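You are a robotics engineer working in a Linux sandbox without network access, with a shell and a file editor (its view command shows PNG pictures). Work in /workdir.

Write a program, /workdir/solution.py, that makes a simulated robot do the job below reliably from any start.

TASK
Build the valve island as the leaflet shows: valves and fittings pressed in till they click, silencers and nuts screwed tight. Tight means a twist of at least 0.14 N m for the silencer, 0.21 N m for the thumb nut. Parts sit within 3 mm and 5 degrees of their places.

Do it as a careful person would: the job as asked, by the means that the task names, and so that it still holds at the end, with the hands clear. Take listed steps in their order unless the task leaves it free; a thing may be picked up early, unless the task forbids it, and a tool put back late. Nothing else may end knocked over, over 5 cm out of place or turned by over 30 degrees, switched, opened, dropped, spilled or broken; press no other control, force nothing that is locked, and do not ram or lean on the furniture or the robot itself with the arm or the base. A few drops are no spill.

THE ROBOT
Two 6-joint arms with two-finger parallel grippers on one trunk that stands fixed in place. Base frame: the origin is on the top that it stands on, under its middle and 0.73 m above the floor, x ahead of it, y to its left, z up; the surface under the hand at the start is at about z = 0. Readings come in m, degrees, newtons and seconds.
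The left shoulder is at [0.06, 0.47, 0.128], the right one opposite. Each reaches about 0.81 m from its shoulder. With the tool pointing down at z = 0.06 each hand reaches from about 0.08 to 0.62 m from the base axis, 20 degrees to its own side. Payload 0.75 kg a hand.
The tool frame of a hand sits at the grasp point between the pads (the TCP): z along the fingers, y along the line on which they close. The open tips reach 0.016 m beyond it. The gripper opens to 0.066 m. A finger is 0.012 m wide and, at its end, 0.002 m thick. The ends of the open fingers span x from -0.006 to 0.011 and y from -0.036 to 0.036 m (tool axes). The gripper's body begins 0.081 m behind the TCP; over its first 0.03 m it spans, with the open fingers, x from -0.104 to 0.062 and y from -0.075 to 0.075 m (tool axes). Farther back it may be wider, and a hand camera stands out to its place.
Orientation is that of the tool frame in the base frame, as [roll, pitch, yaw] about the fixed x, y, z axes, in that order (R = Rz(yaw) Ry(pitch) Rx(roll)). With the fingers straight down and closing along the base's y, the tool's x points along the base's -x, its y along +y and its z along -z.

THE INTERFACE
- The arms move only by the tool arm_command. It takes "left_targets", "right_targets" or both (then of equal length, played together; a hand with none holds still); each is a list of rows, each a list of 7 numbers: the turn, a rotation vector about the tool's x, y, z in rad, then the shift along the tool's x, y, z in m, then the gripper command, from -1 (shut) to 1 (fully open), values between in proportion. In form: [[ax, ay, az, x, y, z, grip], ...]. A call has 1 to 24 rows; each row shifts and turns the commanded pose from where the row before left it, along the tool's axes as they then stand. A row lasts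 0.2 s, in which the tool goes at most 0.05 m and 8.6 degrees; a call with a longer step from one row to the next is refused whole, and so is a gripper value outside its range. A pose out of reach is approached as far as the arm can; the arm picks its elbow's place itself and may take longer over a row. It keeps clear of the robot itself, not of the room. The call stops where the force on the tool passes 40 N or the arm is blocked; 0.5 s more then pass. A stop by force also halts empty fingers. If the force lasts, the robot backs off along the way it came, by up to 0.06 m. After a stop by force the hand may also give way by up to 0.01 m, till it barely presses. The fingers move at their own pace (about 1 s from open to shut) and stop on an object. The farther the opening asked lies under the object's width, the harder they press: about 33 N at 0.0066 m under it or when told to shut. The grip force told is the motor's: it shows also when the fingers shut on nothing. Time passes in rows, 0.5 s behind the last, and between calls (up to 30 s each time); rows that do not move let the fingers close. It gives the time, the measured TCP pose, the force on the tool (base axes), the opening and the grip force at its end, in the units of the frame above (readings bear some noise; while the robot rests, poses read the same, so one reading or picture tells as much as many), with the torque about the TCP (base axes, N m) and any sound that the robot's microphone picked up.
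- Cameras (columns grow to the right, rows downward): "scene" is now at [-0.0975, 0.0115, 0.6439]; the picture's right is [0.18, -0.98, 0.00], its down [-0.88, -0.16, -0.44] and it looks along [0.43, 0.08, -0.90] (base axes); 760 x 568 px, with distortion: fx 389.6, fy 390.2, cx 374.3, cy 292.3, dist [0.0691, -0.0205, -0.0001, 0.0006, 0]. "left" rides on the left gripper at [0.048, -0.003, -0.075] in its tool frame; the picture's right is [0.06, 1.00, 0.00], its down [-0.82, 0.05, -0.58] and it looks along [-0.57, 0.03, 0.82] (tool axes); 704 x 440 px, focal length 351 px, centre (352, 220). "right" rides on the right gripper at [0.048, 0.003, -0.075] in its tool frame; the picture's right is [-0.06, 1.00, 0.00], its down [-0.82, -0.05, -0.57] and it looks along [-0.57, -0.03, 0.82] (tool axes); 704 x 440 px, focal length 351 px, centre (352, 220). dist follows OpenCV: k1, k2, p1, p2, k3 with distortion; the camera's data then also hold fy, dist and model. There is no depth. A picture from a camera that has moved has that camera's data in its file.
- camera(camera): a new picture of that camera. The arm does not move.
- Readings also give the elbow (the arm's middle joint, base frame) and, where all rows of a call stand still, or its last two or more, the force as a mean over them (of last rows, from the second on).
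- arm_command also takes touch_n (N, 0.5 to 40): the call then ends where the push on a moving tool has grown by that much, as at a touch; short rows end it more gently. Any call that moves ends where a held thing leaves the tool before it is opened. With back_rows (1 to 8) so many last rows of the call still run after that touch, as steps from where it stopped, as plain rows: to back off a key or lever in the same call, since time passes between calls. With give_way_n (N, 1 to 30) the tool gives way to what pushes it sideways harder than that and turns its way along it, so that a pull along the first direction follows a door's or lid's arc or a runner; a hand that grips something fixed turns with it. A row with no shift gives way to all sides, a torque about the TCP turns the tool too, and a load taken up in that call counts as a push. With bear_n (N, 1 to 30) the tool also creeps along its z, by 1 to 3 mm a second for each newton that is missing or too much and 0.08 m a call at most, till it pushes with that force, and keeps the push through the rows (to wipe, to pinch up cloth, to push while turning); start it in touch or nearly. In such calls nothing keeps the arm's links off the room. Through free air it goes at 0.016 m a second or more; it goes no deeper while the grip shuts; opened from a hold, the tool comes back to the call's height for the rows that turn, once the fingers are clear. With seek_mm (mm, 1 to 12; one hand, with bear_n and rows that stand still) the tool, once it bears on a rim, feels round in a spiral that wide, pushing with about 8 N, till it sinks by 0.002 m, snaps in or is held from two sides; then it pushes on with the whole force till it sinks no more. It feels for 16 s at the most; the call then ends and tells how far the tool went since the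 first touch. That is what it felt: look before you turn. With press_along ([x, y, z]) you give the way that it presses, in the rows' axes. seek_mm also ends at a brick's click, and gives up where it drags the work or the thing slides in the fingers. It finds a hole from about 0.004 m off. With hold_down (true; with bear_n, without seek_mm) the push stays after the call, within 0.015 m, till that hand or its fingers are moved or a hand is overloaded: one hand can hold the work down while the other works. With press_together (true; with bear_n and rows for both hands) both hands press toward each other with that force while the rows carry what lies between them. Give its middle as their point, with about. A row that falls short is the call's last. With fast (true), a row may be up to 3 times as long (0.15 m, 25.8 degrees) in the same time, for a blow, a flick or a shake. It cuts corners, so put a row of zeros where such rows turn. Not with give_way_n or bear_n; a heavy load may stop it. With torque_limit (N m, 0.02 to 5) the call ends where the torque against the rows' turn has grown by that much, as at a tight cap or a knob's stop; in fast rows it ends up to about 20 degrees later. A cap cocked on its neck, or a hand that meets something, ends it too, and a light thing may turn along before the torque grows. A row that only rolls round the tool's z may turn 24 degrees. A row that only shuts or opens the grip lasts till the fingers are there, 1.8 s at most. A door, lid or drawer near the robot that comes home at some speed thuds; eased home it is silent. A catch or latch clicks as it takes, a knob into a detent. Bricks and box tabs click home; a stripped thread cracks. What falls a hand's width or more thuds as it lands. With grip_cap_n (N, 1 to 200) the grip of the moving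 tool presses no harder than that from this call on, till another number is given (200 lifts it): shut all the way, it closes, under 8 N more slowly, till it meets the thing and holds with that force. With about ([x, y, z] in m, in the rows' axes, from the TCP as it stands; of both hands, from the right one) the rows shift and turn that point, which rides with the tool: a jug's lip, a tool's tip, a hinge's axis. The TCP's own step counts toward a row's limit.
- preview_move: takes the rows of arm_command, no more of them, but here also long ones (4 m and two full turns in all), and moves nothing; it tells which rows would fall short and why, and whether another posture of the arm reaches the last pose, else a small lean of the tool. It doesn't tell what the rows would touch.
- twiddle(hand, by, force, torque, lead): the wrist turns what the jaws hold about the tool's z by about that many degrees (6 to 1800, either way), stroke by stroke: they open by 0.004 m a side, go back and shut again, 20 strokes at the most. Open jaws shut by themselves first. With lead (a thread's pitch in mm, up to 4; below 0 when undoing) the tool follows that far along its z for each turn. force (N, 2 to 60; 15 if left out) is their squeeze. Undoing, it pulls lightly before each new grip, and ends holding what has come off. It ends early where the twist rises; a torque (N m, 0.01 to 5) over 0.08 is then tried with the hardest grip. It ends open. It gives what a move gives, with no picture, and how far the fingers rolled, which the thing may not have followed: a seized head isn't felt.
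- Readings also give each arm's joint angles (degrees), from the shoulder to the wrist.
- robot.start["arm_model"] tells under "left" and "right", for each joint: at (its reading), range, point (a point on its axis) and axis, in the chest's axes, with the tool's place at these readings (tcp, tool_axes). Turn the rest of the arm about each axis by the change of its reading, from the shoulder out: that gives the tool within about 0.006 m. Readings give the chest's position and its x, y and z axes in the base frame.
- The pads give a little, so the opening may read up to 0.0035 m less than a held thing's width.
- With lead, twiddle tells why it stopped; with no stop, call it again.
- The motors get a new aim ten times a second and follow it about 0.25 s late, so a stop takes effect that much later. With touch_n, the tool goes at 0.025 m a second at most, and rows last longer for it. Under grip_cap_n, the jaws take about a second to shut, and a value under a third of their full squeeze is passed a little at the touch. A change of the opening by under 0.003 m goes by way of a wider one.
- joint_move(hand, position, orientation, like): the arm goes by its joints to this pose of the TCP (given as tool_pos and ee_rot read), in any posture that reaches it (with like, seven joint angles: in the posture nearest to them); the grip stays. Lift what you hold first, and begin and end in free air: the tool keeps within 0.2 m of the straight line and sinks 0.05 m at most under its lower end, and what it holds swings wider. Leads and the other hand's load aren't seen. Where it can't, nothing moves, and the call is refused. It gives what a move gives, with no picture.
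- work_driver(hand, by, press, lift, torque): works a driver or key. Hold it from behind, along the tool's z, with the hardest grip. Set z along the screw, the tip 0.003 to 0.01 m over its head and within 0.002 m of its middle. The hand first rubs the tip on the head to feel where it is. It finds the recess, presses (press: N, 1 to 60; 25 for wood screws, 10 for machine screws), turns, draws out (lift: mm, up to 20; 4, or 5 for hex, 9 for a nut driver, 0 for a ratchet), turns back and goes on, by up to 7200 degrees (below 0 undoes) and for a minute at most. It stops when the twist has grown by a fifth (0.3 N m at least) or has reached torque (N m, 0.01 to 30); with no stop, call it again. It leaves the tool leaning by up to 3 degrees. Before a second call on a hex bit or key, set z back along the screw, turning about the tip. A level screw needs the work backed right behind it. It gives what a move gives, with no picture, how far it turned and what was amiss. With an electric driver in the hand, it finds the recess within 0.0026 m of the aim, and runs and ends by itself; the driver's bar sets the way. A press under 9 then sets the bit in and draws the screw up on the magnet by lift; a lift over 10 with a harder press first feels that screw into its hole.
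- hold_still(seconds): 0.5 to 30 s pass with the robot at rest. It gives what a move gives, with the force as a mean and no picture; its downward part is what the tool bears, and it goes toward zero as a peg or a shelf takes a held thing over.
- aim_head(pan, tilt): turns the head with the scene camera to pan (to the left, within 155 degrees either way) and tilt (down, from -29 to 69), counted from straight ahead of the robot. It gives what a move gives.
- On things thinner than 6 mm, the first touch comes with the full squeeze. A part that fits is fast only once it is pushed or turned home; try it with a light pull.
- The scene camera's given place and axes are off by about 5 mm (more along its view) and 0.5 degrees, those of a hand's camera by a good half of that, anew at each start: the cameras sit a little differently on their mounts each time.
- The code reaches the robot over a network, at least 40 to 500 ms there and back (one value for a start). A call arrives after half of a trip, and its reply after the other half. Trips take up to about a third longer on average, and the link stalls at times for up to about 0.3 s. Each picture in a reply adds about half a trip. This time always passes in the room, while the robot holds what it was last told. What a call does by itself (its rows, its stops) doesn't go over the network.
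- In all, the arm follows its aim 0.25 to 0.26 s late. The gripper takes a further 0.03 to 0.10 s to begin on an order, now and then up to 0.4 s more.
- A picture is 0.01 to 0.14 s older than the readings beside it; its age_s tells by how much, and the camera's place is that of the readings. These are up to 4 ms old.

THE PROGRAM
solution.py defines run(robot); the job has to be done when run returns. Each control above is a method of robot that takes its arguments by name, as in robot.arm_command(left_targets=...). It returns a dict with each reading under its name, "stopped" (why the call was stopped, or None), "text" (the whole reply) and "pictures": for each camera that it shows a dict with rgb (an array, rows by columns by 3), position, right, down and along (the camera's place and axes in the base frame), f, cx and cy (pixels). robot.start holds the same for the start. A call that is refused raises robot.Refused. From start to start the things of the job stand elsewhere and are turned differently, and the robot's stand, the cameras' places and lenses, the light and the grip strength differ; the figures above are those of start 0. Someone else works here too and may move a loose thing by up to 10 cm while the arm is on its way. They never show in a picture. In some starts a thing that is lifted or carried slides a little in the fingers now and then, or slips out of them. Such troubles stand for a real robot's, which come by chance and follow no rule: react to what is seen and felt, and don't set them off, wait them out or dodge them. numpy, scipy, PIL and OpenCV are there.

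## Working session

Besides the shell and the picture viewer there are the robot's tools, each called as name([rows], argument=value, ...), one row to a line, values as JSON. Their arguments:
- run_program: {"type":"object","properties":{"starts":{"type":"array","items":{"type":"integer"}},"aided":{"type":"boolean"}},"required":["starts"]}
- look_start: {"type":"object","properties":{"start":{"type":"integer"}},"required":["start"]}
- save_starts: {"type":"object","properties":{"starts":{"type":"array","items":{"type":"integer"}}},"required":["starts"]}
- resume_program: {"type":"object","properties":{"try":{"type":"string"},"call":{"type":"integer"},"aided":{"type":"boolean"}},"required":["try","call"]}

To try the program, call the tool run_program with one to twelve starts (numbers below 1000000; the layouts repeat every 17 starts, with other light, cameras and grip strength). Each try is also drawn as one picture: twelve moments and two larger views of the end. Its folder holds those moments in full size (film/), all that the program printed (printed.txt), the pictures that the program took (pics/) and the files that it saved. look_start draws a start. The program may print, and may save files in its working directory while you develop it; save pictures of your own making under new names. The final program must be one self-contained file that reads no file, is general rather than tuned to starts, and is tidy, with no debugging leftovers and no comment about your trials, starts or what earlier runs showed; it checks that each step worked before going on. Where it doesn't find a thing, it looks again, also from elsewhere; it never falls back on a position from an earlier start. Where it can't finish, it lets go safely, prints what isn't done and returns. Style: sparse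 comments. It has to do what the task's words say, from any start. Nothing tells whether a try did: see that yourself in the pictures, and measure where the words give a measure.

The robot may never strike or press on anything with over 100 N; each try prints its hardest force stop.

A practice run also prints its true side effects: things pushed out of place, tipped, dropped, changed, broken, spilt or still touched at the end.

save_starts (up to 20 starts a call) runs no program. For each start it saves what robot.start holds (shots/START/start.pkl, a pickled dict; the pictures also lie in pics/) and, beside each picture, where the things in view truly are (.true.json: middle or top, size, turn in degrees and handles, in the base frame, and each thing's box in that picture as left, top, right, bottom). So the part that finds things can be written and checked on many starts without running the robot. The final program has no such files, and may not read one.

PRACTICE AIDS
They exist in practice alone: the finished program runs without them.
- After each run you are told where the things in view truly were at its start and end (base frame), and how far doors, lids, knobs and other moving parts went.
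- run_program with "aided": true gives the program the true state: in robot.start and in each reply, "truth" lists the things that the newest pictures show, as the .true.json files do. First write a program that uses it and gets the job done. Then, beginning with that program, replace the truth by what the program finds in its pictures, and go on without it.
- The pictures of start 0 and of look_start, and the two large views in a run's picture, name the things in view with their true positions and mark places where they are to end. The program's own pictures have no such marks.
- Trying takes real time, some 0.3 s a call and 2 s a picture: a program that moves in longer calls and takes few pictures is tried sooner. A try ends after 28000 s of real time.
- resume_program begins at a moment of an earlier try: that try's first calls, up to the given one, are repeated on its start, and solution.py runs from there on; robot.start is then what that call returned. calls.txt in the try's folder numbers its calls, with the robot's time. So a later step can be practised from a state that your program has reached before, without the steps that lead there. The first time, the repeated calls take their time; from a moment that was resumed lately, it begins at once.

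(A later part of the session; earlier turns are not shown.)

look_start(start=11)

```text
time: 0.0
left_tool_pos: [0.3947, 0.4682, 0.2021]
left_ee_rot: [179.9, -1.1, 179.4]
left_wrist_force: [-0.1, 0.5, 0.5]
left_torque: [0.0, -0.03, 0.01]
left_finger_gap: 0.066
left_grip_force: 0.1
left_joint angles: [0.3, -3.7, 0.0, 99.3, -0.1, 85.5, -0.3]
left_elbow: [0.1, 0.4699, 0.431]
right_tool_pos: [0.3291, -0.4257, 0.34]
right_ee_rot: [-179.8, -1.0, -180.0]
right_wrist_force: [0.9, 0.3, -0.3]
right_torque: [0.01, -0.01, 0.0]
right_finger_gap: 0.066
right_grip_force: 0.1
right_joint angles: [9.4, -12.0, 0.0, 81.4, 0.0, 111.7, 9.3]
right_elbow: [0.0559, -0.471, 0.4339]
chest position: [0.0001, -0.0, 0.1282]
chest axes: [[1.0, -0.0002, 0.0], [0.0002, 1.0, 0.0], [0.0, 0.0, 1.0]]
head pan, tilt: [-3.8, 64.9]
pictures: runs/002_start11/pics/000_scene.png, runs/002_start11/pics/000_right.png, runs/002_start11/pics/000_left.png
```

View /workdir/runs/002_start11/pics/000_scene.png

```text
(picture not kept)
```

```bash
cd /workdir; mkdir -p dev; cat > solution.py <<'EOF'
import numpy as np, time, pickle
from scipy.spatial.transform import Rotation as Rot

def pose(r, h):
    return np.array(r[h+'_tool_pos']), Rot.from_euler('xyz', r[h+'_ee_rot'], degrees=True).as_matrix()

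def down(yaw=0, pitch=0):
    return Rot.from_euler('z', yaw, degrees=True).as_matrix() @ Rot.from_euler('y', -pitch, degrees=True).as_matrix() @ np.diag([-1., 1, -1])

def rows(p0, R0, p1, R1, g, step=0.03, ang=7):
    rv = Rot.from_matrix(R0.T @ R1).as_rotvec()
    n = int(max(1, np.ceil(np.linalg.norm(p1-p0)/step), np.ceil(np.degrees(np.linalg.norm(rv))/ang)))
    out = []; R = R0
    for i in range(n):
        out.append(list(rv/n) + list(R.T @ (p1-p0)/n) + [g])
        R = R @ Rot.from_rotvec(rv/n).as_matrix()
    return out

def run(robot):
    r = robot.start
    print([m for m in dir(robot) if not m.startswith('_')])
    cmd = {h: pose(r, h) for h in ('left', 'right')}
    def go(h, p, R, g=1):
        nonlocal r
        p = np.array(p, float)
        rs = rows(*cmd[h], p, R, g)
        for i in range(0, len(rs), 24):
            t = time.time()
            r = robot.arm_command(**{h+'_targets': rs[i:i+24]})
        cmd[h] = (p, R)
        pm, Rm = pose(r, h)
        print(h, 'err', np.round((pm-p)*1000, 1), np.round(np.degrees(Rot.from_matrix(Rm @ R.T).as_rotvec()), 1), r['stopped'], list(r.get('pictures', {})), r['time'], time.time()-t)
    go('right', [0.40, -0.2, 0.25], down(0, 20))
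    print(r['text'])
    print({k: v for k, v in r.items() if k not in ('pictures', 'text')})
    for y in (-0.17, -0.07):
        for z in (0.14, 0.24):
            go('right', [0.47, y, z], down(0, 55))
            c = robot.camera(camera='right')
    print(c['text'], list(c))
    go('right', [0.35, -0.3, 0.25], down(0, 0))
    go('left', [0.40, 0.2, 0.25], down(0, 20))
    for y in (0.14, 0.04):
        for z in (0.14, 0.24):
            go('left', [0.47, y, z], down(0, 55))
            c = robot.camera(camera='left')
    go('left', [0.35, 0.4, 0.25], down(0, 0))
    go('right', [0.25, -0.1, 0.16], down(0, 0))
    c = robot.camera(camera='right')
    go('right', [0.22, -0.1, 0.13], down(0, -20))
    c = robot.camera(camera='right')
    c = robot.camera(camera='scene')
EOF
```

```text
(no output)
```

run_program(starts=[11], aided=true)

```text
start 11: the program ran to its end; ended at 31 s after 25 calls; force stops 0; side effects: none; picture: runs/003_start11/film.png
truly, at the start (base frame, m): manifold middle [0.226, -0.098, 0.038], turned 12.0 degrees; clamp rail middle [0.074, 0.245, 0.015], turned 72.0 degrees; kick valve middle [0.229, 0.166, 0.03], turned -117.0 degrees; lift valve middle [0.422, -0.06, 0.03], turned -157.0 degrees; belt valve middle [0.466, 0.194, 0.03], turned -8.0 degrees; tape valve middle [0.244, 0.099, 0.03], turned 98.0 degrees; tube fitting middle [0.316, 0.018, 0.016], turned -66.0 degrees; tube fitting middle [0.201, -0.39, 0.016], turned 173.0 degrees; tube fitting middle [0.46, -0.168, 0.016], turned 104.0 degrees; tube fitting middle [0.235, -0.455, 0.016], turned -97.0 degrees; silencer middle [0.305, -0.409, 0.026], turned -63.0 degrees; silencer middle [0.451, -0.353, 0.026], turned -146.0 degrees; thumb nut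 middle [0.248, -0.306, 0.014], turned -7.0 degrees; thumb nut middle [0.179, -0.296, 0.014], turned 133.0 degrees; valve rack middle [0.34, 0.23, 0.01], turned -90.0 degrees; fittings rack middle [0.349, -0.308, 0.01], turned -105.0 degrees
truly, at the end (base frame, m): manifold middle [0.226, -0.098, 0.038], turned 12.0 degrees; clamp rail middle [0.074, 0.245, 0.015], turned 72.0 degrees; kick valve middle [0.229, 0.166, 0.03], turned -117.0 degrees; lift valve middle [0.422, -0.06, 0.03], turned -157.0 degrees; belt valve middle [0.466, 0.194, 0.03], turned -8.0 degrees; tape valve middle [0.244, 0.099, 0.03], turned 98.0 degrees; tube fitting middle [0.316, 0.018, 0.016], turned -66.0 degrees; tube fitting middle [0.201, -0.39, 0.016], turned 173.0 degrees; tube fitting middle [0.235, -0.455, 0.016], turned -97.0 degrees; silencer middle [0.305, -0.409, 0.026], turned -63.0 degrees; silencer middle [0.451, -0.353, 0.026], turned -146.0 degrees; thumb nut middle [0.248, -0.306, 0.014], turned -7.0 degrees; thumb nut middle [0.179, -0.296, 0.014], turned 133.0 degrees; fittings rack middle [0.349, -0.308, 0.01], turned -105.0 degrees; valve rack middle [0.34, 0.23, 0.01], turned -90.0 degrees; leaflet middle [0.586, -0.147, 0.133], turned -90.0 degrees
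yaw': 98.0, 'tilt': 0, 'foot_top_z': [0.0, 0.059]}, {'name': 'tube fitting', 'centre': [0.316, 0.018, 0.016], 'size': [0.015, 0.015, 0.031], 'yaw': -66.0, 'tilt': 0, 'foot_top_z': [0.0, 0.031]}, {'name': 'tube fitting', 'centre': [0.201, -0.39, 0.016], 'size': [0.015, 0.015, 0.031], 'yaw': 173.0, 'tilt': 0, 'foot_top_z': [0.0, 0.031]}, {'name': 'tube fitting', 'centre': [0.46, -0.168, 0.016], 'size': [0.015, 0.015, 0.031], 'yaw': 104.0, 'tilt': 0, 'foot_top_z': [0.0, 0.031]}, {'name': 'tube fitting', 'centre': [0.235, -0.455, 0.016], 'size': [0.015, 0.015, 0.031], 'yaw': -97.0, 'tilt': 0, 'foot_top_z': [0.0, 0.031]}, {'name': 'silencer', 'centre': [0.305, -0.409, 0.026], 'size': [0.026, 0.026, 0.051], 'yaw': -63.0, 'tilt': 0, 'foot_top_z': [0.0, 0.051]}, {'name': 'silencer', 'centre': [0.451, -0.353, 0.026], 'size': [0.026, 0.026, 0.051], 'yaw': -146.0, 'tilt': 0, 'foot_top_z': [0.0, 0.051]}, {'name': 'thumb nut', 'centre': [0.248, -0.306, 0.014], 'size': [0.028, 0.028, 0.027], 'yaw': -7.0, 'tilt': 0, 'foot_top_z': [0.0, 0.027]}, {'name': 'thumb nut', 'centre': [0.179, -0.296, 0.014], 'size': [0.028, 0.028, 0.027], 'yaw': 133.0, 'tilt': 0, 'foot_top_z': [0.0, 0.027]}, {'name': 'leaflet', 'centre': [0.586, -0.147, 0.133], 'size': [0.42, 0.193, 0.265], 'yaw': -90.0, 'tilt': 0, 'foot_top_z': [0.0, 0.265]}, {'name': 'fittings rack', 'centre': [0.349, -0.308, 0.01], 'size': [0.176, 0.088, 0.02], 'yaw': -105.0, 'tilt': 0, 'foot_top_z': [0.0, 0.02]}]}
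right err [ 4.  -2.2  3.3] [-0.1  0.  -0.6] None [] 4.4 1.0040619373321533
right err [  1.9  -2.9 -14.7] [-1.5  1.  -0.3] None [] 6.1 0.8697948455810547
right err [ 1.6 -4.2 -4.9] [-1.1  0.5 -0.2] None [] 8.2 0.8826286792755127
right err [  2.7  -2.2 -20.3] [-2.   1.  -0.5] None [] 9.9 0.8241393566131592
taken ['stopped', 'text', 'taken', 'truth', 'pictures']
right err [ 5.   2.3 -2.2] [-0.7 -0.2 -0.2] None [] 12.6 1.2744956016540527
left err [-1.   3.6 -3.8] [0.9 0.1 0. ] None [] 15.6 2.218273878097534
left err [3.  4.9 1.2] [ 0.5 -0.2  0.6] None [] 17.6 0.962388277053833
left err [  1.3   2.9 -14.4] [1.8 0.6 0.2] None [] 19.3 1.0609714984893799
left err [ 0.4  5.4 -5.3] [ 1.4  0.2 -0. ] None [] 21.2 0.908189058303833
left err [  1.4   2.  -20.1] [2.3 0.5 0.4] None [] 23.0 0.8461041450500488
left err [ 1.  -0.3 -0.9] [ 0.3 -0.2  0. ] None [] 26.5 1.8463079929351807
right err [ 1.6 -5.6 -4.5] [-1.2 -0.2 -0. ] None [] 29.0 1.2864229679107666
right err [ 0.3 -2.  -2.9] [-1.1 -0.5  0. ] None [] 30.7 0.9675884246826172
```

```bash
cd /workdir/runs/003_start11; ls . pics film; head -c 2500 printed.txt; echo; cat calls.txt | cut -c1-200 | head -12; cat pics/*right.json | head -c 600
```

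```text
.:
calls.txt
film
film.png
pics
printed.txt
solution.py

film:
00_0s.png
01_6s.png
02_6s.png
03_13s.png
04_18s.png
05_18s.png
06_23s.png
07_23s.png
08_29s.png
09_31s.png
10_31s.png
11_31s.png

pics:
000_left.json
000_left.png
000_right.json
000_right.png
000_scene.json
000_scene.png
003_right.json
003_right.png
006_right.json
006_right.png
008_right.json
008_right.png
010_right.json
010_right.png
015_left.json
015_left.png
018_left.json
018_left.png
020_left.json
020_left.png
023_left.json
023_left.png
027_right.json
027_right.png
029_right.json
029_right.png
030_scene.json
030_scene.png
['Refused', 'start']
right err [-1.  -2.9 -4.8] [-0.9  0.8  0.2] None [] 2.4 1.0088715553283691
time: 2.4
left_tool_pos: [0.3946, 0.4683, 0.2022]
left_ee_rot: [179.9, -1.2, 179.4]
left_wrist_force: [-1.6, 0.1, -1.1]
left_torque: [0.01, -0.08, 0.01]
left_finger_gap: 0.066
left_grip_force: 0.1
left_joint angles: [0.3, -3.7, 0.0, 99.3, -0.1, 85.6, -0.3]
left_elbow: [0.1, 0.4699, 0.431]
right_tool_pos: [0.399, -0.2029, 0.2452]
right_ee_rot: [-179.0, 19.2, -179.5]
right_wrist_force: [-3.3, -4.4, -3.2]
right_torque: [-0.07, 0.07, 0.05]
right_finger_gap: 0.066
right_grip_force: 0.0
right_joint angles: [44.7, 4.8, 0.0, 83.0, -14.3, 79.3, 45.4]
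right_elbow: [0.12, -0.411, 0.4219]
right joints allow a turn about the tool's z of: [130.0, -220.0]
chest position: [0.0001, -0.0, 0.1282]
chest axes: [[1.0, 0.0, 0.0], [0.0, 1.0, 0.0], [0.0, 0.0, 1.0]]
head pan, tilt: [-3.8, 64.9]
{'stopped': None, 'time': 2.4, 'left_tool_pos': [0.3946, 0.4683, 0.2022], 'left_ee_rot': [179.9, -1.2, 179.4], 'left_wrist_force': [-1.6, 0.1, -1.1], 'left_torque': [0.01, -0.08, 0.01], 'left_finger_gap': 0.066, 'left_grip_force': 0.1, 'left_joint angles': [0.3, -3.7, 0.0, 99.3, -0.1, 85.6, -0.3], 'left_elbow': [0.1, 0.4699, 0.431], 'right_tool_pos': [0.399, -0.2029, 0.2452], 'right_ee_rot': [-179.0, 19.2, -179.5], 'right_wrist_force': [-3.3, -4.4, -3.2], 'right_torque': [-0.07, 0.07, 0.05], 'right_finger_gap': 0.066, 'right_grip_force': 0.0, 'right_joint angles': [44.7, 4.8, 0.0, 83.0, -14.3, 79.3, 45.4], 'right_elbow': [0.12, -0.411, 0.4219], "right joints allow a turn about the tool's z of": [130.0, -220.0], 'chest position': [0.0001, -0.0, 0.1282], 'chest axes': [[1.0, 0.0, 0.0], [0.0, 1.0, 0.0], [0.0, 0.0, 1.0]], 'head pan, tilt': [-3.8, 64.9], 'truth': [{'name': 'manifold', 'centre': [0.226, -0.098, 0.038], 'size': [0.264, 0.1, 0.076], 'yaw': 12.0, 'tilt': 0, 'foot_top_z': [0.0, 0.076]}, {'name': 'clamp rail', 'centre': [0.074, 0.245, 0.015], 'size': [0.2, 0.022, 0.03], 'yaw': 72.0, 'tilt': 0, 'foot_top_z': [0.0, 0.03]}, {'name': 'kick valve', 'centre': [0.229, 0.166, 0.03], 'size': [0.022, 0.06, 0.059], 'yaw': -117.0, 'tilt': 0, 'foot_top_z': [0.0, 0.059]}, {'name': 'lift valve', 'centre': [0.422, -0.06, 0.03], 'size': [0.022, 0.06, 0.059], 'yaw': -157.0, 'tilt': 0, 'foot_top_z': [0.0, 0.059]}, {'name': 'belt valve', 'centre': [0.466, 0.194, 0.03], 'size': [0.022, 0.06, 0.059], 'yaw': -8.0, 'tilt': 0, 'foot_top_z': [0.0, 0.059]}, {'name':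 'tape valve', 'centre': [0.244, 0.099, 0.03], 'size
1 2.4 s arm_command
2 4.4 s arm_command
3 4.6 s camera
4 6.1 s arm_command
5 6.3 s camera
6 8.2 s arm_command
7 8.3 s camera
8 9.9 s arm_command
9 10.1 s camera
10 12.6 s arm_command
11 15.6 s arm_command
12 17.6 s arm_command
{"position": [0.2827, -0.4226, 0.4161], "right": [0.0602, 0.9982, -0.0022], "down": [0.8266, -0.0486, 0.5606], "along": [0.5595, -0.0355, -0.828], "f": 351.2, "cx": 352.0, "cy": 220.0, "age_s": 0.046}{"position": [0.3853, -0.1684, 0.1466], "right": [0.0417, 0.9979, 0.0489], "down": [-0.0056, -0.0487, 0.9988], "along": [0.9991, -0.0419, 0.0035], "f": 351.2, "cx": 352.0, "cy": 220.0, "age_s": 0.03}{"position": [0.3827, -0.1695, 0.2314], "right": [0.0411, 0.9989, 0.0229], "down": [0.0165, -0.0236, 0.9996], "along": [0.999, -0.0407, -0.0175], "f": 351.2, "cx": 352.0, "cy": 220.0, "age_s": 0.029}{"
```

```bash
cd /workdir; cat > dev/mont.py <<'EOF'
import sys, cv2, numpy as np
# usage: mont.py out cols scale files...
out, cols, sc = sys.argv[1], int(sys.argv[2]), float(sys.argv[3])
ims = []
for f in sys.argv[4:]:
    crop = None; rot = False
    if f.endswith('@'): rot = True; f = f[:-1]
    if ':' in f:
        f, c = f.split(':'); crop = list(map(int, c.split(',')))
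    im = cv2.imread(f)
    if crop: im = im[crop[1]:crop[3], crop[0]:crop[2]]
    if rot: im = im[::-1, ::-1].copy()
    im = cv2.resize(im, None, fx=sc, fy=sc, interpolation=cv2.INTER_CUBIC if sc > 1 else cv2.INTER_AREA)
    cv2.putText(im, f.split('/')[-1][:-4], (3, 12), 0, 0.4, (0, 0, 255), 1)
    ims.append(im)
h = max(i.shape[0] for i in ims); w = max(i.shape[1] for i in ims)
ims = [cv2.copyMakeBorder(i, 0, h-i.shape[0], 0, w-i.shape[1], 0) for i in ims]
while len(ims) % cols: ims.append(np.zeros_like(ims[0]))
cv2.imwrite(out, np.vstack([np.hstack(ims[k:k+cols]) for k in range(0, len(ims), cols)]))
EOF
P=runs/003_start11/pics; python3 dev/mont.py v/a.png 2 1 $P/023_left.png@ $P/010_right.png@ $P/020_left.png@ $P/008_right.png@ $P/027_right.png@ $P/029_right.png@
```

```text
(no output)
```

View /workdir/v/a.png

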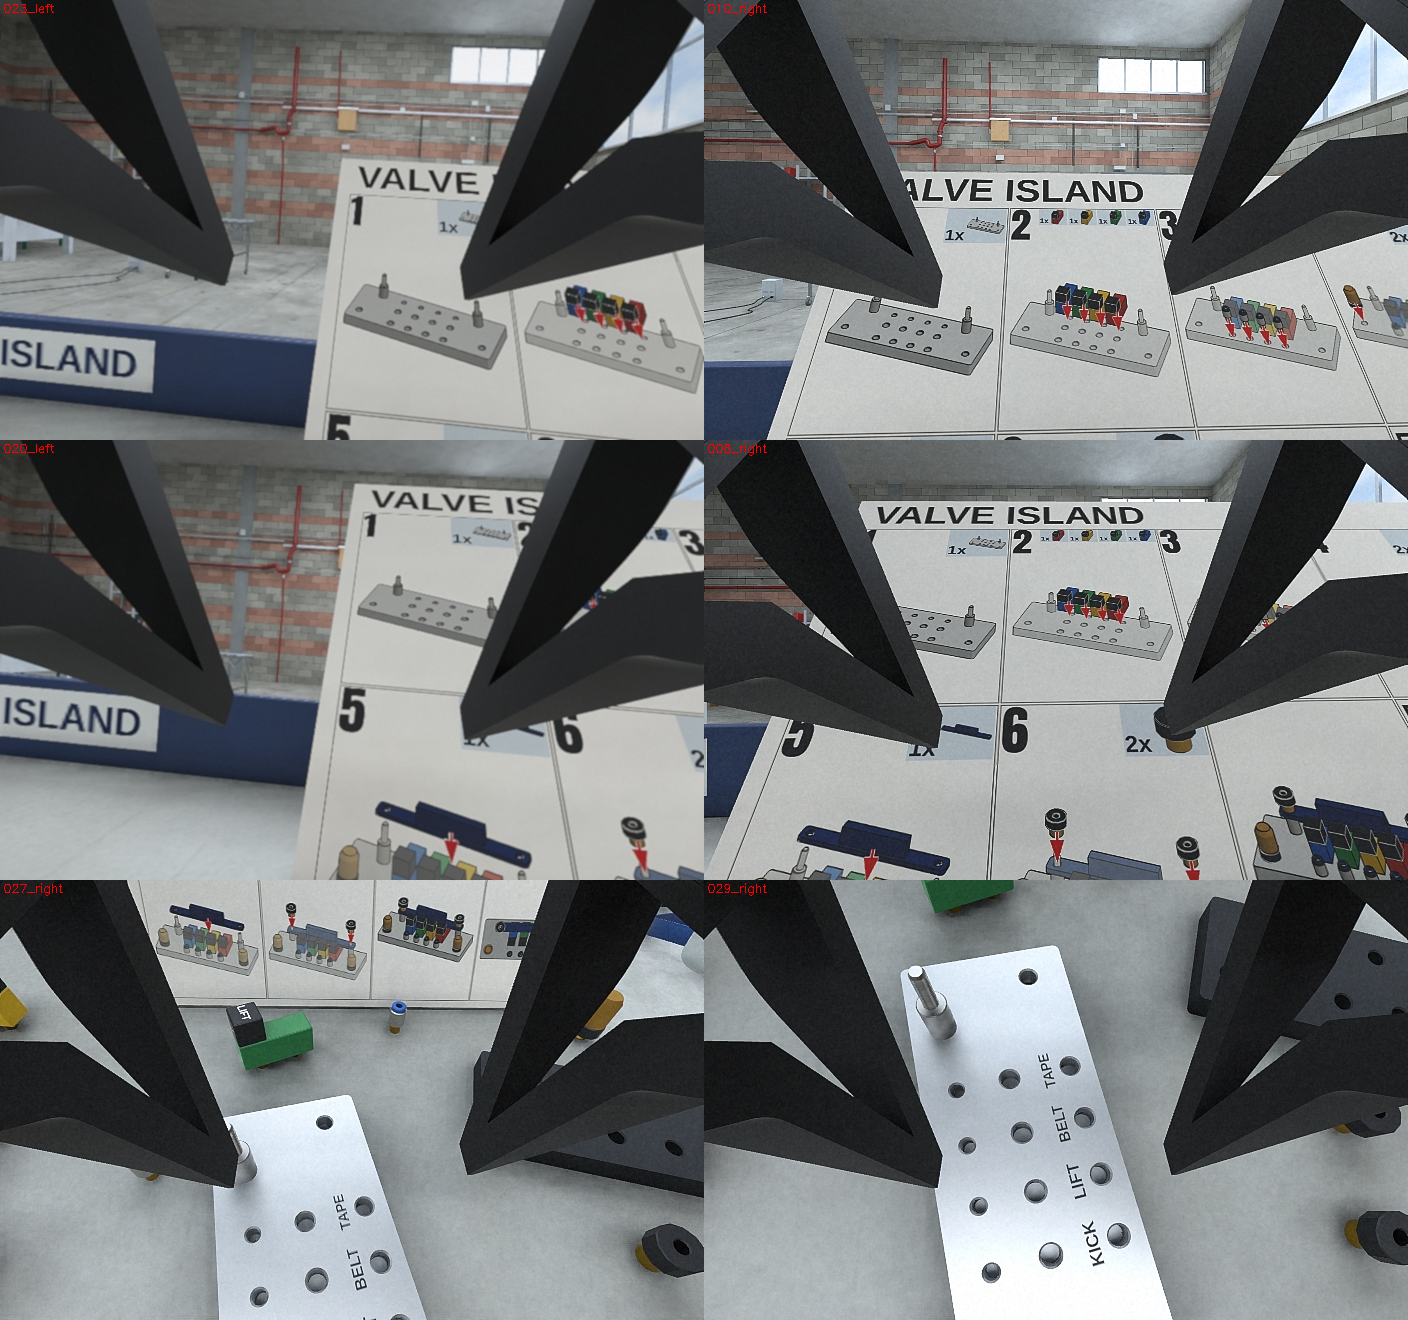

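```bash
cd /workdir; cat > dev/base.py <<'EOF'
import numpy as np, time, pickle
from scipy.spatial.transform import Rotation as Rot

def pose(r, h):
    return np.array(r[h+'_tool_pos']), Rot.from_euler('xyz', r[h+'_ee_rot'], degrees=True).as_matrix()

def down(yaw=0, pitch=0, roll=0):
    return Rot.from_euler('z', yaw, degrees=True).as_matrix() @ Rot.from_euler('y', -pitch, degrees=True).as_matrix() @ Rot.from_euler('x', roll, degrees=True).as_matrix() @ np.diag([-1., 1, -1])

def rows(p0, R0, p1, R1, g, step=0.03, ang=7):
    rv = Rot.from_matrix(R0.T @ R1).as_rotvec()
    n = int(max(1, np.ceil(np.linalg.norm(p1-p0)/step), np.ceil(np.degrees(np.linalg.norm(rv))/ang)))
    out = []; R = R0
    for i in range(n):
        out.append(list(rv/n) + list(R.T @ (p1-p0)/n) + [g])
        R = R @ Rot.from_rotvec(rv/n).as_matrix()
    return out

CAM = np.array([0.048, 0, -0.075]); ALONG = np.array([-0.57, 0, 0.82]); DOWN = np.array([-0.82, 0, -0.57])

class X:
    def __init__(s, robot):
        s.robot = robot; s.r = robot.start; s.log = []
        s.cmd = {h: pose(s.r, h) for h in ('left', 'right')}
        s.g = {'left': 1, 'right': 1}
    def go(s, h, p, R, g=None, **kw):
        p = np.array(p, float)
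        if g is not None: s.g[h] = g
        rs = rows(*s.cmd[h], p, R, s.g[h])
        for i in range(0, len(rs), 24):
            s.r = s.robot.arm_command(**{h+'_targets': rs[i:i+24]}, **kw)
        s.cmd[h] = (p, R)
        pm, Rm = pose(s.r, h)
        print(h, 'err', np.round((pm-p)*1000, 1), np.round(np.degrees(Rot.from_matrix(Rm @ R.T).as_rotvec()), 1), s.r['stopped'], s.r['time'])
    def pic(s, h, tag=''):
        c = s.robot.camera(camera=h)
        s.log.append(dict(tag=tag, h=h, pic={k: v for k, v in c['pictures'][h].items()}, r={k: v for k, v in s.r.items() if k not in ('pictures',)}, truth=c.get('truth')))
        return c
    def look(s, h, target, d, yaw, pitch, v=-0.3, roll=0, tag=''):
        R = down(yaw, pitch, roll)
        ray = ALONG + v*DOWN; ray /= np.linalg.norm(ray)
        s.go(h, np.array(target) - R @ (CAM + d*ray), R)
        return s.pic(h, tag)
    def save(s):
        pickle.dump(s.log, open('log.pkl', 'wb'))
EOF
cp dev/base.py solution.py; cat >> solution.py <<'EOF'
def run(robot):
    x = X(robot); h = 'right'
    x.go(h, [0.40, -0.2, 0.25], down(0, 20))
    for zz, xx in ((0.19, 0.56), (0.065, 0.515)):
        for yy in (-0.29, -0.19, -0.10, 0.0):
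            x.look(h, [xx, yy, zz+0.015], 0.145, 0, 45, v=-0.25)
    x.go(h, [0.33, -0.1, 0.25], down(0, 20))
    # green valve from several sides
    V = [0.422, -0.06, 0.04]
    for yaw, pitch in ((23, 45), (23, 20), (23, -5), (-20, 20), (60, 20), (90, 10)):
        x.look(h, V, 0.16, yaw, pitch, v=-0.15)
    x.go(h, [0.33, -0.2, 0.22], down(0, 20))
    x.look(h, [0.46, -0.168, 0.03], 0.15, 0, 35, v=-0.1)
    x.go(h, [0.33, -0.3, 0.22], down(0, 20))
    x.look(h, [0.451, -0.353, 0.04], 0.14, 0, 45, v=-0.15)
    x.look(h, [0.451, -0.353, 0.04], 0.14, 0, 5, v=-0.15)
    x.go(h, [0.25, -0.3, 0.18], down(60, 0))
    x.look(h, [0.248, -0.306, 0.03], 0.14, 60, 30, v=-0.15)
    x.look(h, [0.248, -0.306, 0.03], 0.14, 60, -5, v=-0.15)
    x.go(h, [0.25, -0.2, 0.2], down(60, 0))
    M = [0.226, -0.098, 0.03]
    for yaw, pitch, d in ((102, 0, 0.22), (102, -15, 0.25), (102, 25, 0.24), (60, 10, 0.25), (12, 0, 0.25), (140, 10, 0.25)):
        x.look(h, M, d, yaw, pitch, v=-0.3)
    x.save()
EOF
```

```text
(no output)
```

run_program(starts=[11])

```text
start 11: the program ran to its end; ended at 70 s after 56 calls; force stops 0; side effects: none; picture: runs/004_start11/film.png
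truly, at the start (base frame, m): manifold middle [0.226, -0.098, 0.038], turned 12.0 degrees; clamp rail middle [0.074, 0.245, 0.015], turned 72.0 degrees; kick valve middle [0.229, 0.166, 0.03], turned -117.0 degrees; lift valve middle [0.422, -0.06, 0.03], turned -157.0 degrees; belt valve middle [0.466, 0.194, 0.03], turned -8.0 degrees; tape valve middle [0.244, 0.099, 0.03], turned 98.0 degrees; tube fitting middle [0.316, 0.018, 0.016], turned -66.0 degrees; tube fitting middle [0.201, -0.39, 0.016], turned 173.0 degrees; tube fitting middle [0.46, -0.168, 0.016], turned 104.0 degrees; tube fitting middle [0.235, -0.455, 0.016], turned -97.0 degrees; silencer middle [0.305, -0.409, 0.026], turned -63.0 degrees; silencer middle [0.451, -0.353, 0.026], turned -146.0 degrees; thumb nut middle [0.248, -0.306, 0.014], turned -7.0 degrees; thumb nut middle [0.179, -0.296, 0.014], turned 133.0 degrees; valve rack middle [0.34, 0.23, 0.01], turned -90.0 degrees; fittings rack middle [0.349, -0.308, 0.01], turned -105.0 degrees
truly, at the end (base frame, m): manifold middle [0.226, -0.098, 0.038], turned 12.0 degrees; clamp rail middle [0.074, 0.245, 0.015], turned 72.0 degrees; kick valve middle [0.229, 0.166, 0.03], turned -117.0 degrees; lift valve middle [0.422, -0.06, 0.03], turned -157.0 degrees; belt valve middle [0.466, 0.194, 0.03], turned -8.0 degrees; tape valve middle [0.244, 0.099, 0.03], turned 98.0 degrees; tube fitting middle [0.316, 0.018, 0.016], turned -66.0 degrees; tube fitting middle [0.201, -0.39, 0.016], turned 173.0 degrees; tube fitting middle [0.235, -0.455, 0.016], turned -97.0 degrees; silencer middle [0.305, -0.409, 0.026], turned -63.0 degrees; thumb nut middle [0.248, -0.306, 0.014], turned -7.0 degrees; thumb nut middle [0.179, -0.296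, 0.014], turned 133.0 degrees; fittings rack middle [0.349, -0.308, 0.01], turned -105.0 degrees; valve rack middle [0.34, 0.23, 0.01], turned -90.0 degrees; leaflet middle [0.586, -0.147, 0.133], turned -90.0 degrees
right err [-1.  -2.9 -4.8] [-0.9  0.8  0.2] None 2.4
right err [ 1.3  4.1 -4.1] [-0.6  1.   0.1] None 4.1
right err [-1.5 -3.2 -4.4] [-0.8  0.6  0.1] None 5.8
right err [-0.1  0.2 -6.5] [-1.1  0.6  0.2] None 7.4
right err [  0.6 -22.1  -5.4] [-0.9  0.3 -0.2] None 9.1
right err [  1.  -21.2  -2.4] [-0.7  0.6 -0. ] None 12.4
right err [ -1.3 -26.   -2.1] [-0.9  0.2  0.1] None 14.2
right err [ -1.3 -26.4  -3. ] [-0.9  0.2 -0.1] None 15.7
right err [ -0.3 -26.6  -4.5] [-1.   0.1 -0.3] None 17.4
right err [  5.2 -21.   -7.4] [-1.3 -0.2 -0.8] None 19.9
right err [ -0.4 -20.    3.8] [-0.3 -0.3  0.1] None 22.1
right err [ -2.9 -24.7  -2.6] [-0.8 -0.1  0.1] None 24.1
right err [ -0.6 -24.1  -3.1] [-0.9 -0.2  0.1] None 25.8
right err [  2.3 -22.4  -8.7] [-1.1  0.5  0.1] None 28.5
right err [ -0.6 -21.7  -8.9] [-1.2  0.4 -0.1] None 31.8
right err [ -3.  -22.3  -2.1] [-0.7  0.2  0. ] None 33.9
right err [  3.  -19.9  -3. ] [-0.7 -0.   0.2] None 37.4
right err [ -1.7 -20.3   3.1] [-0.1 -0.2  0.2] None 39.3
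right err [ -1.1 -20.4  -7.4] [-1.1  0.6 -0.1] None 41.8
right err [  1.7 -21.2   4. ] [ 0.3 -0.6 -0.2] None 43.8
right err [ -3.8 -21.3  -0.9] [0.  0.1 0. ] None 46.0
right err [  3.4 -22.2  -3. ] [-0.3 -0.1 -0.8] None 48.7
right err [  2.8 -20.7   0.8] [-0.1 -0.4  0.4] None 50.7
right err [ -0.1 -25.7  -1.1] [ 0.  -0.1 -0.2] None 52.7
right err [ -1.2 -26.   -4.1] [-0.8 -0.1  0. ] None 54.8
right err [  0.5 -28.1  -2.7] [-1.3 -0.1 -0.7] None 56.9
right err [ -0.8 -24.8  -2.8] [-0.7 -0.1 -0. ] None 58.5
right err [  1.8 -20.2  -1.2] [-1.2 -0.2  0.1] None 60.6
right err [  1.2 -26.   -3.7] [-1.  -0.2  0.2] None 63.0
right err [  1.5 -24.8  -3.7] [-0.9 -0.6  0.3] None 65.4
right err [ -1.7 -23.8  -2.1] [-0.8 -0.2 -0.1] None 70.1
```

```bash
cd /workdir; P=runs/004_start11/pics; ls $P | grep png | tr '\n' ' '; ls runs/004_start11; F=($(ls $P/*_right.png | tail -n +2)); python3 dev/mont.py v/a.png 2 1 ${F[0]}:0,0,704,330@ ${F[1]}:0,0,704,330@ ${F[2]}:0,0,704,330@ ${F[3]}:0,0,704,330@ ${F[4]}:0,0,704,330@ ${F[5]}:0,0,704,330@ ${F[6]}:0,0,704,330@ ${F[7]}:0,0,704,330@
```

```text
000_left.png 000_right.png 000_scene.png 003_right.png 006_right.png 008_right.png 010_right.png 013_right.png 015_right.png 017_right.png 019_right.png 023_right.png 026_right.png 028_right.png 030_right.png 033_right.png 035_right.png 039_right.png 043_right.png 045_right.png 049_right.png 051_right.png 055_right.png 057_right.png 059_right.png 062_right.png 064_right.png 067_right.png calls.txt
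film
film.png
log.pkl
pics
printed.txt
solution.py
```

View /workdir/v/a.png

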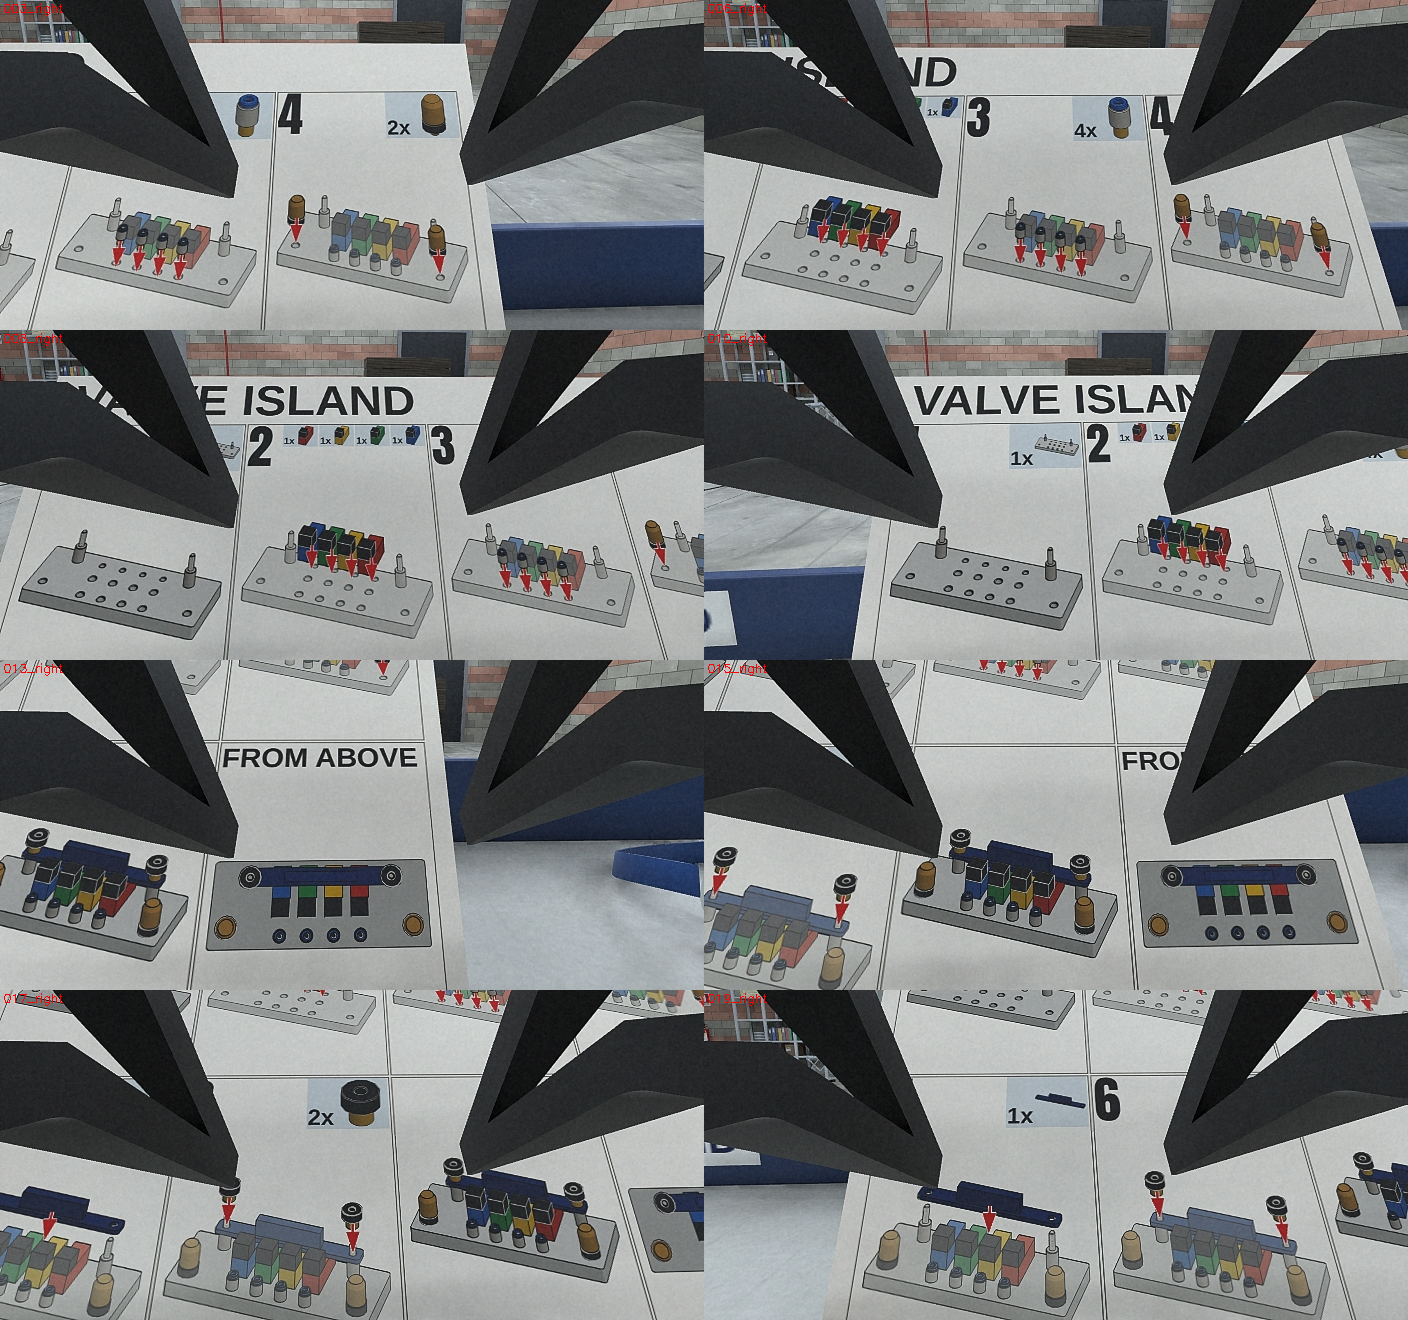

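```bash
cd /workdir; P=runs/004_start11/pics; F=($(ls $P/*_right.png | tail -n +2)); A=""; for i in 8 9 10 11 12 13 14 15 16 17 18; do A="$A ${F[$i]}:230,30,490,280@"; done; python3 dev/mont.py v/a.png 4 1.5 $A;  A=""; for i in 19 20 21 23; do A="$A ${F[$i]}@"; done; python3 dev/mont.py v/b.png 2 1 $A
```

```text
(no output)
```

View /workdir/v/a.png

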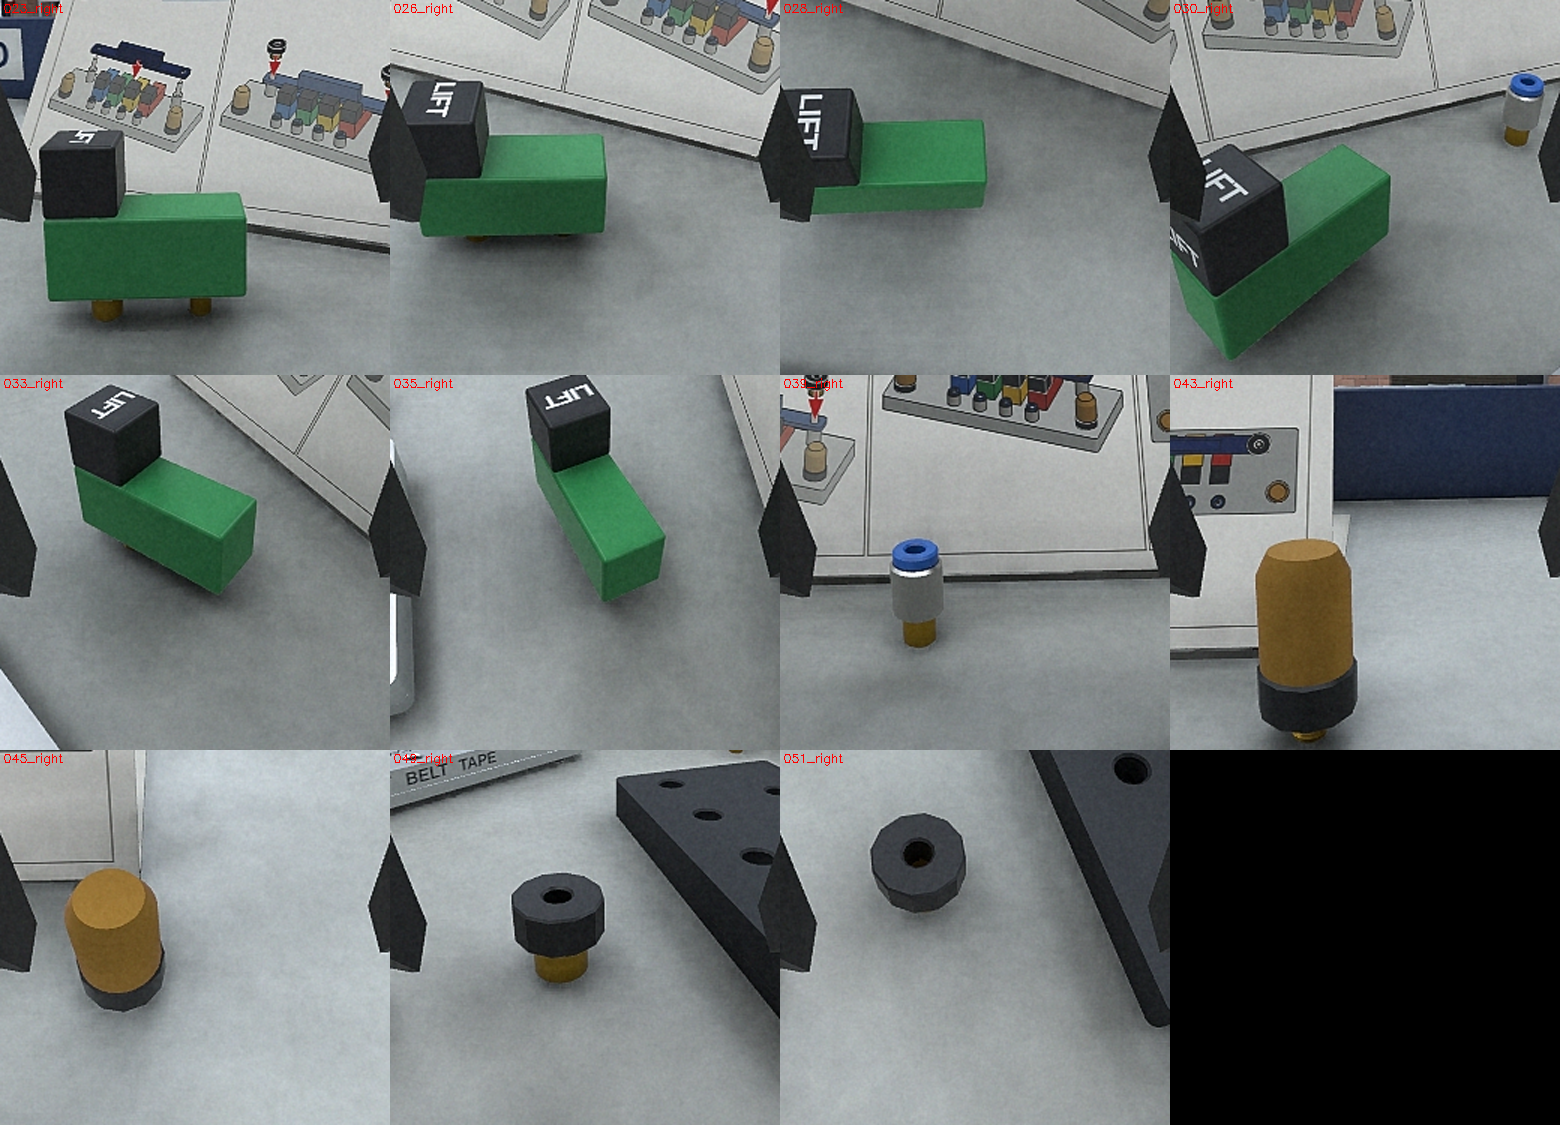

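View /workdir/v/b.png

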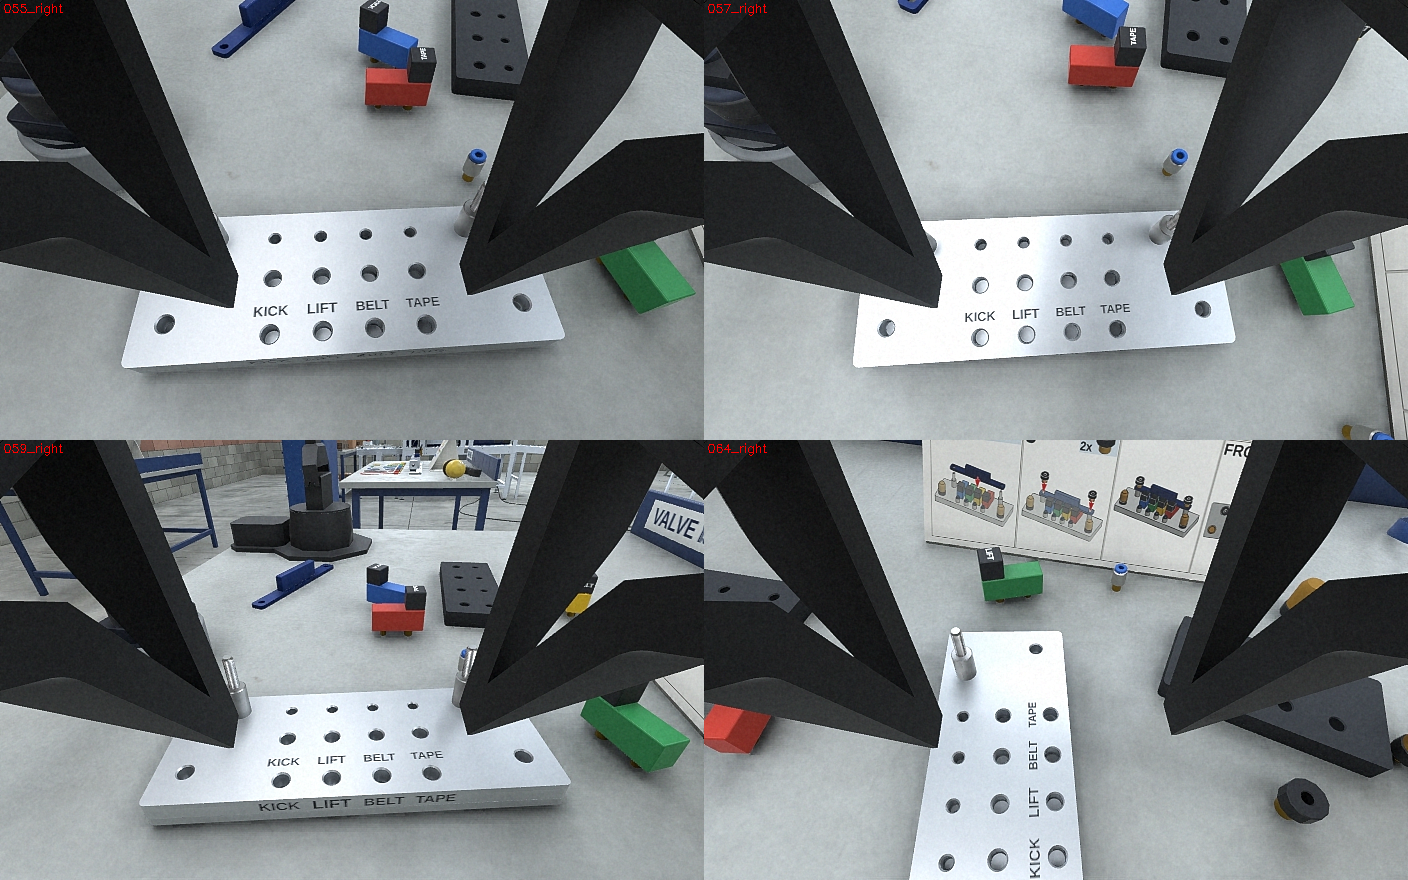

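```bash
cd /workdir; cat > dev/m1.py <<'EOF'
import cv2, numpy as np
im = cv2.imread('runs/004_start11/pics/057_right.png')[::-1, ::-1].copy()
big = cv2.resize(im[190:390, 130:560], None, fx=3.5, fy=3.5, interpolation=cv2.INTER_CUBIC)
cv2.imwrite('v/a.png', big)
EOF
python3 dev/m1.py; P=runs/004_start11/pics; python3 dev/mont.py v/b.png 2 2 $P/062_right.png:100,50,620,330@ $P/067_right.png:100,0,620,280@
```

```text
(no output)
```

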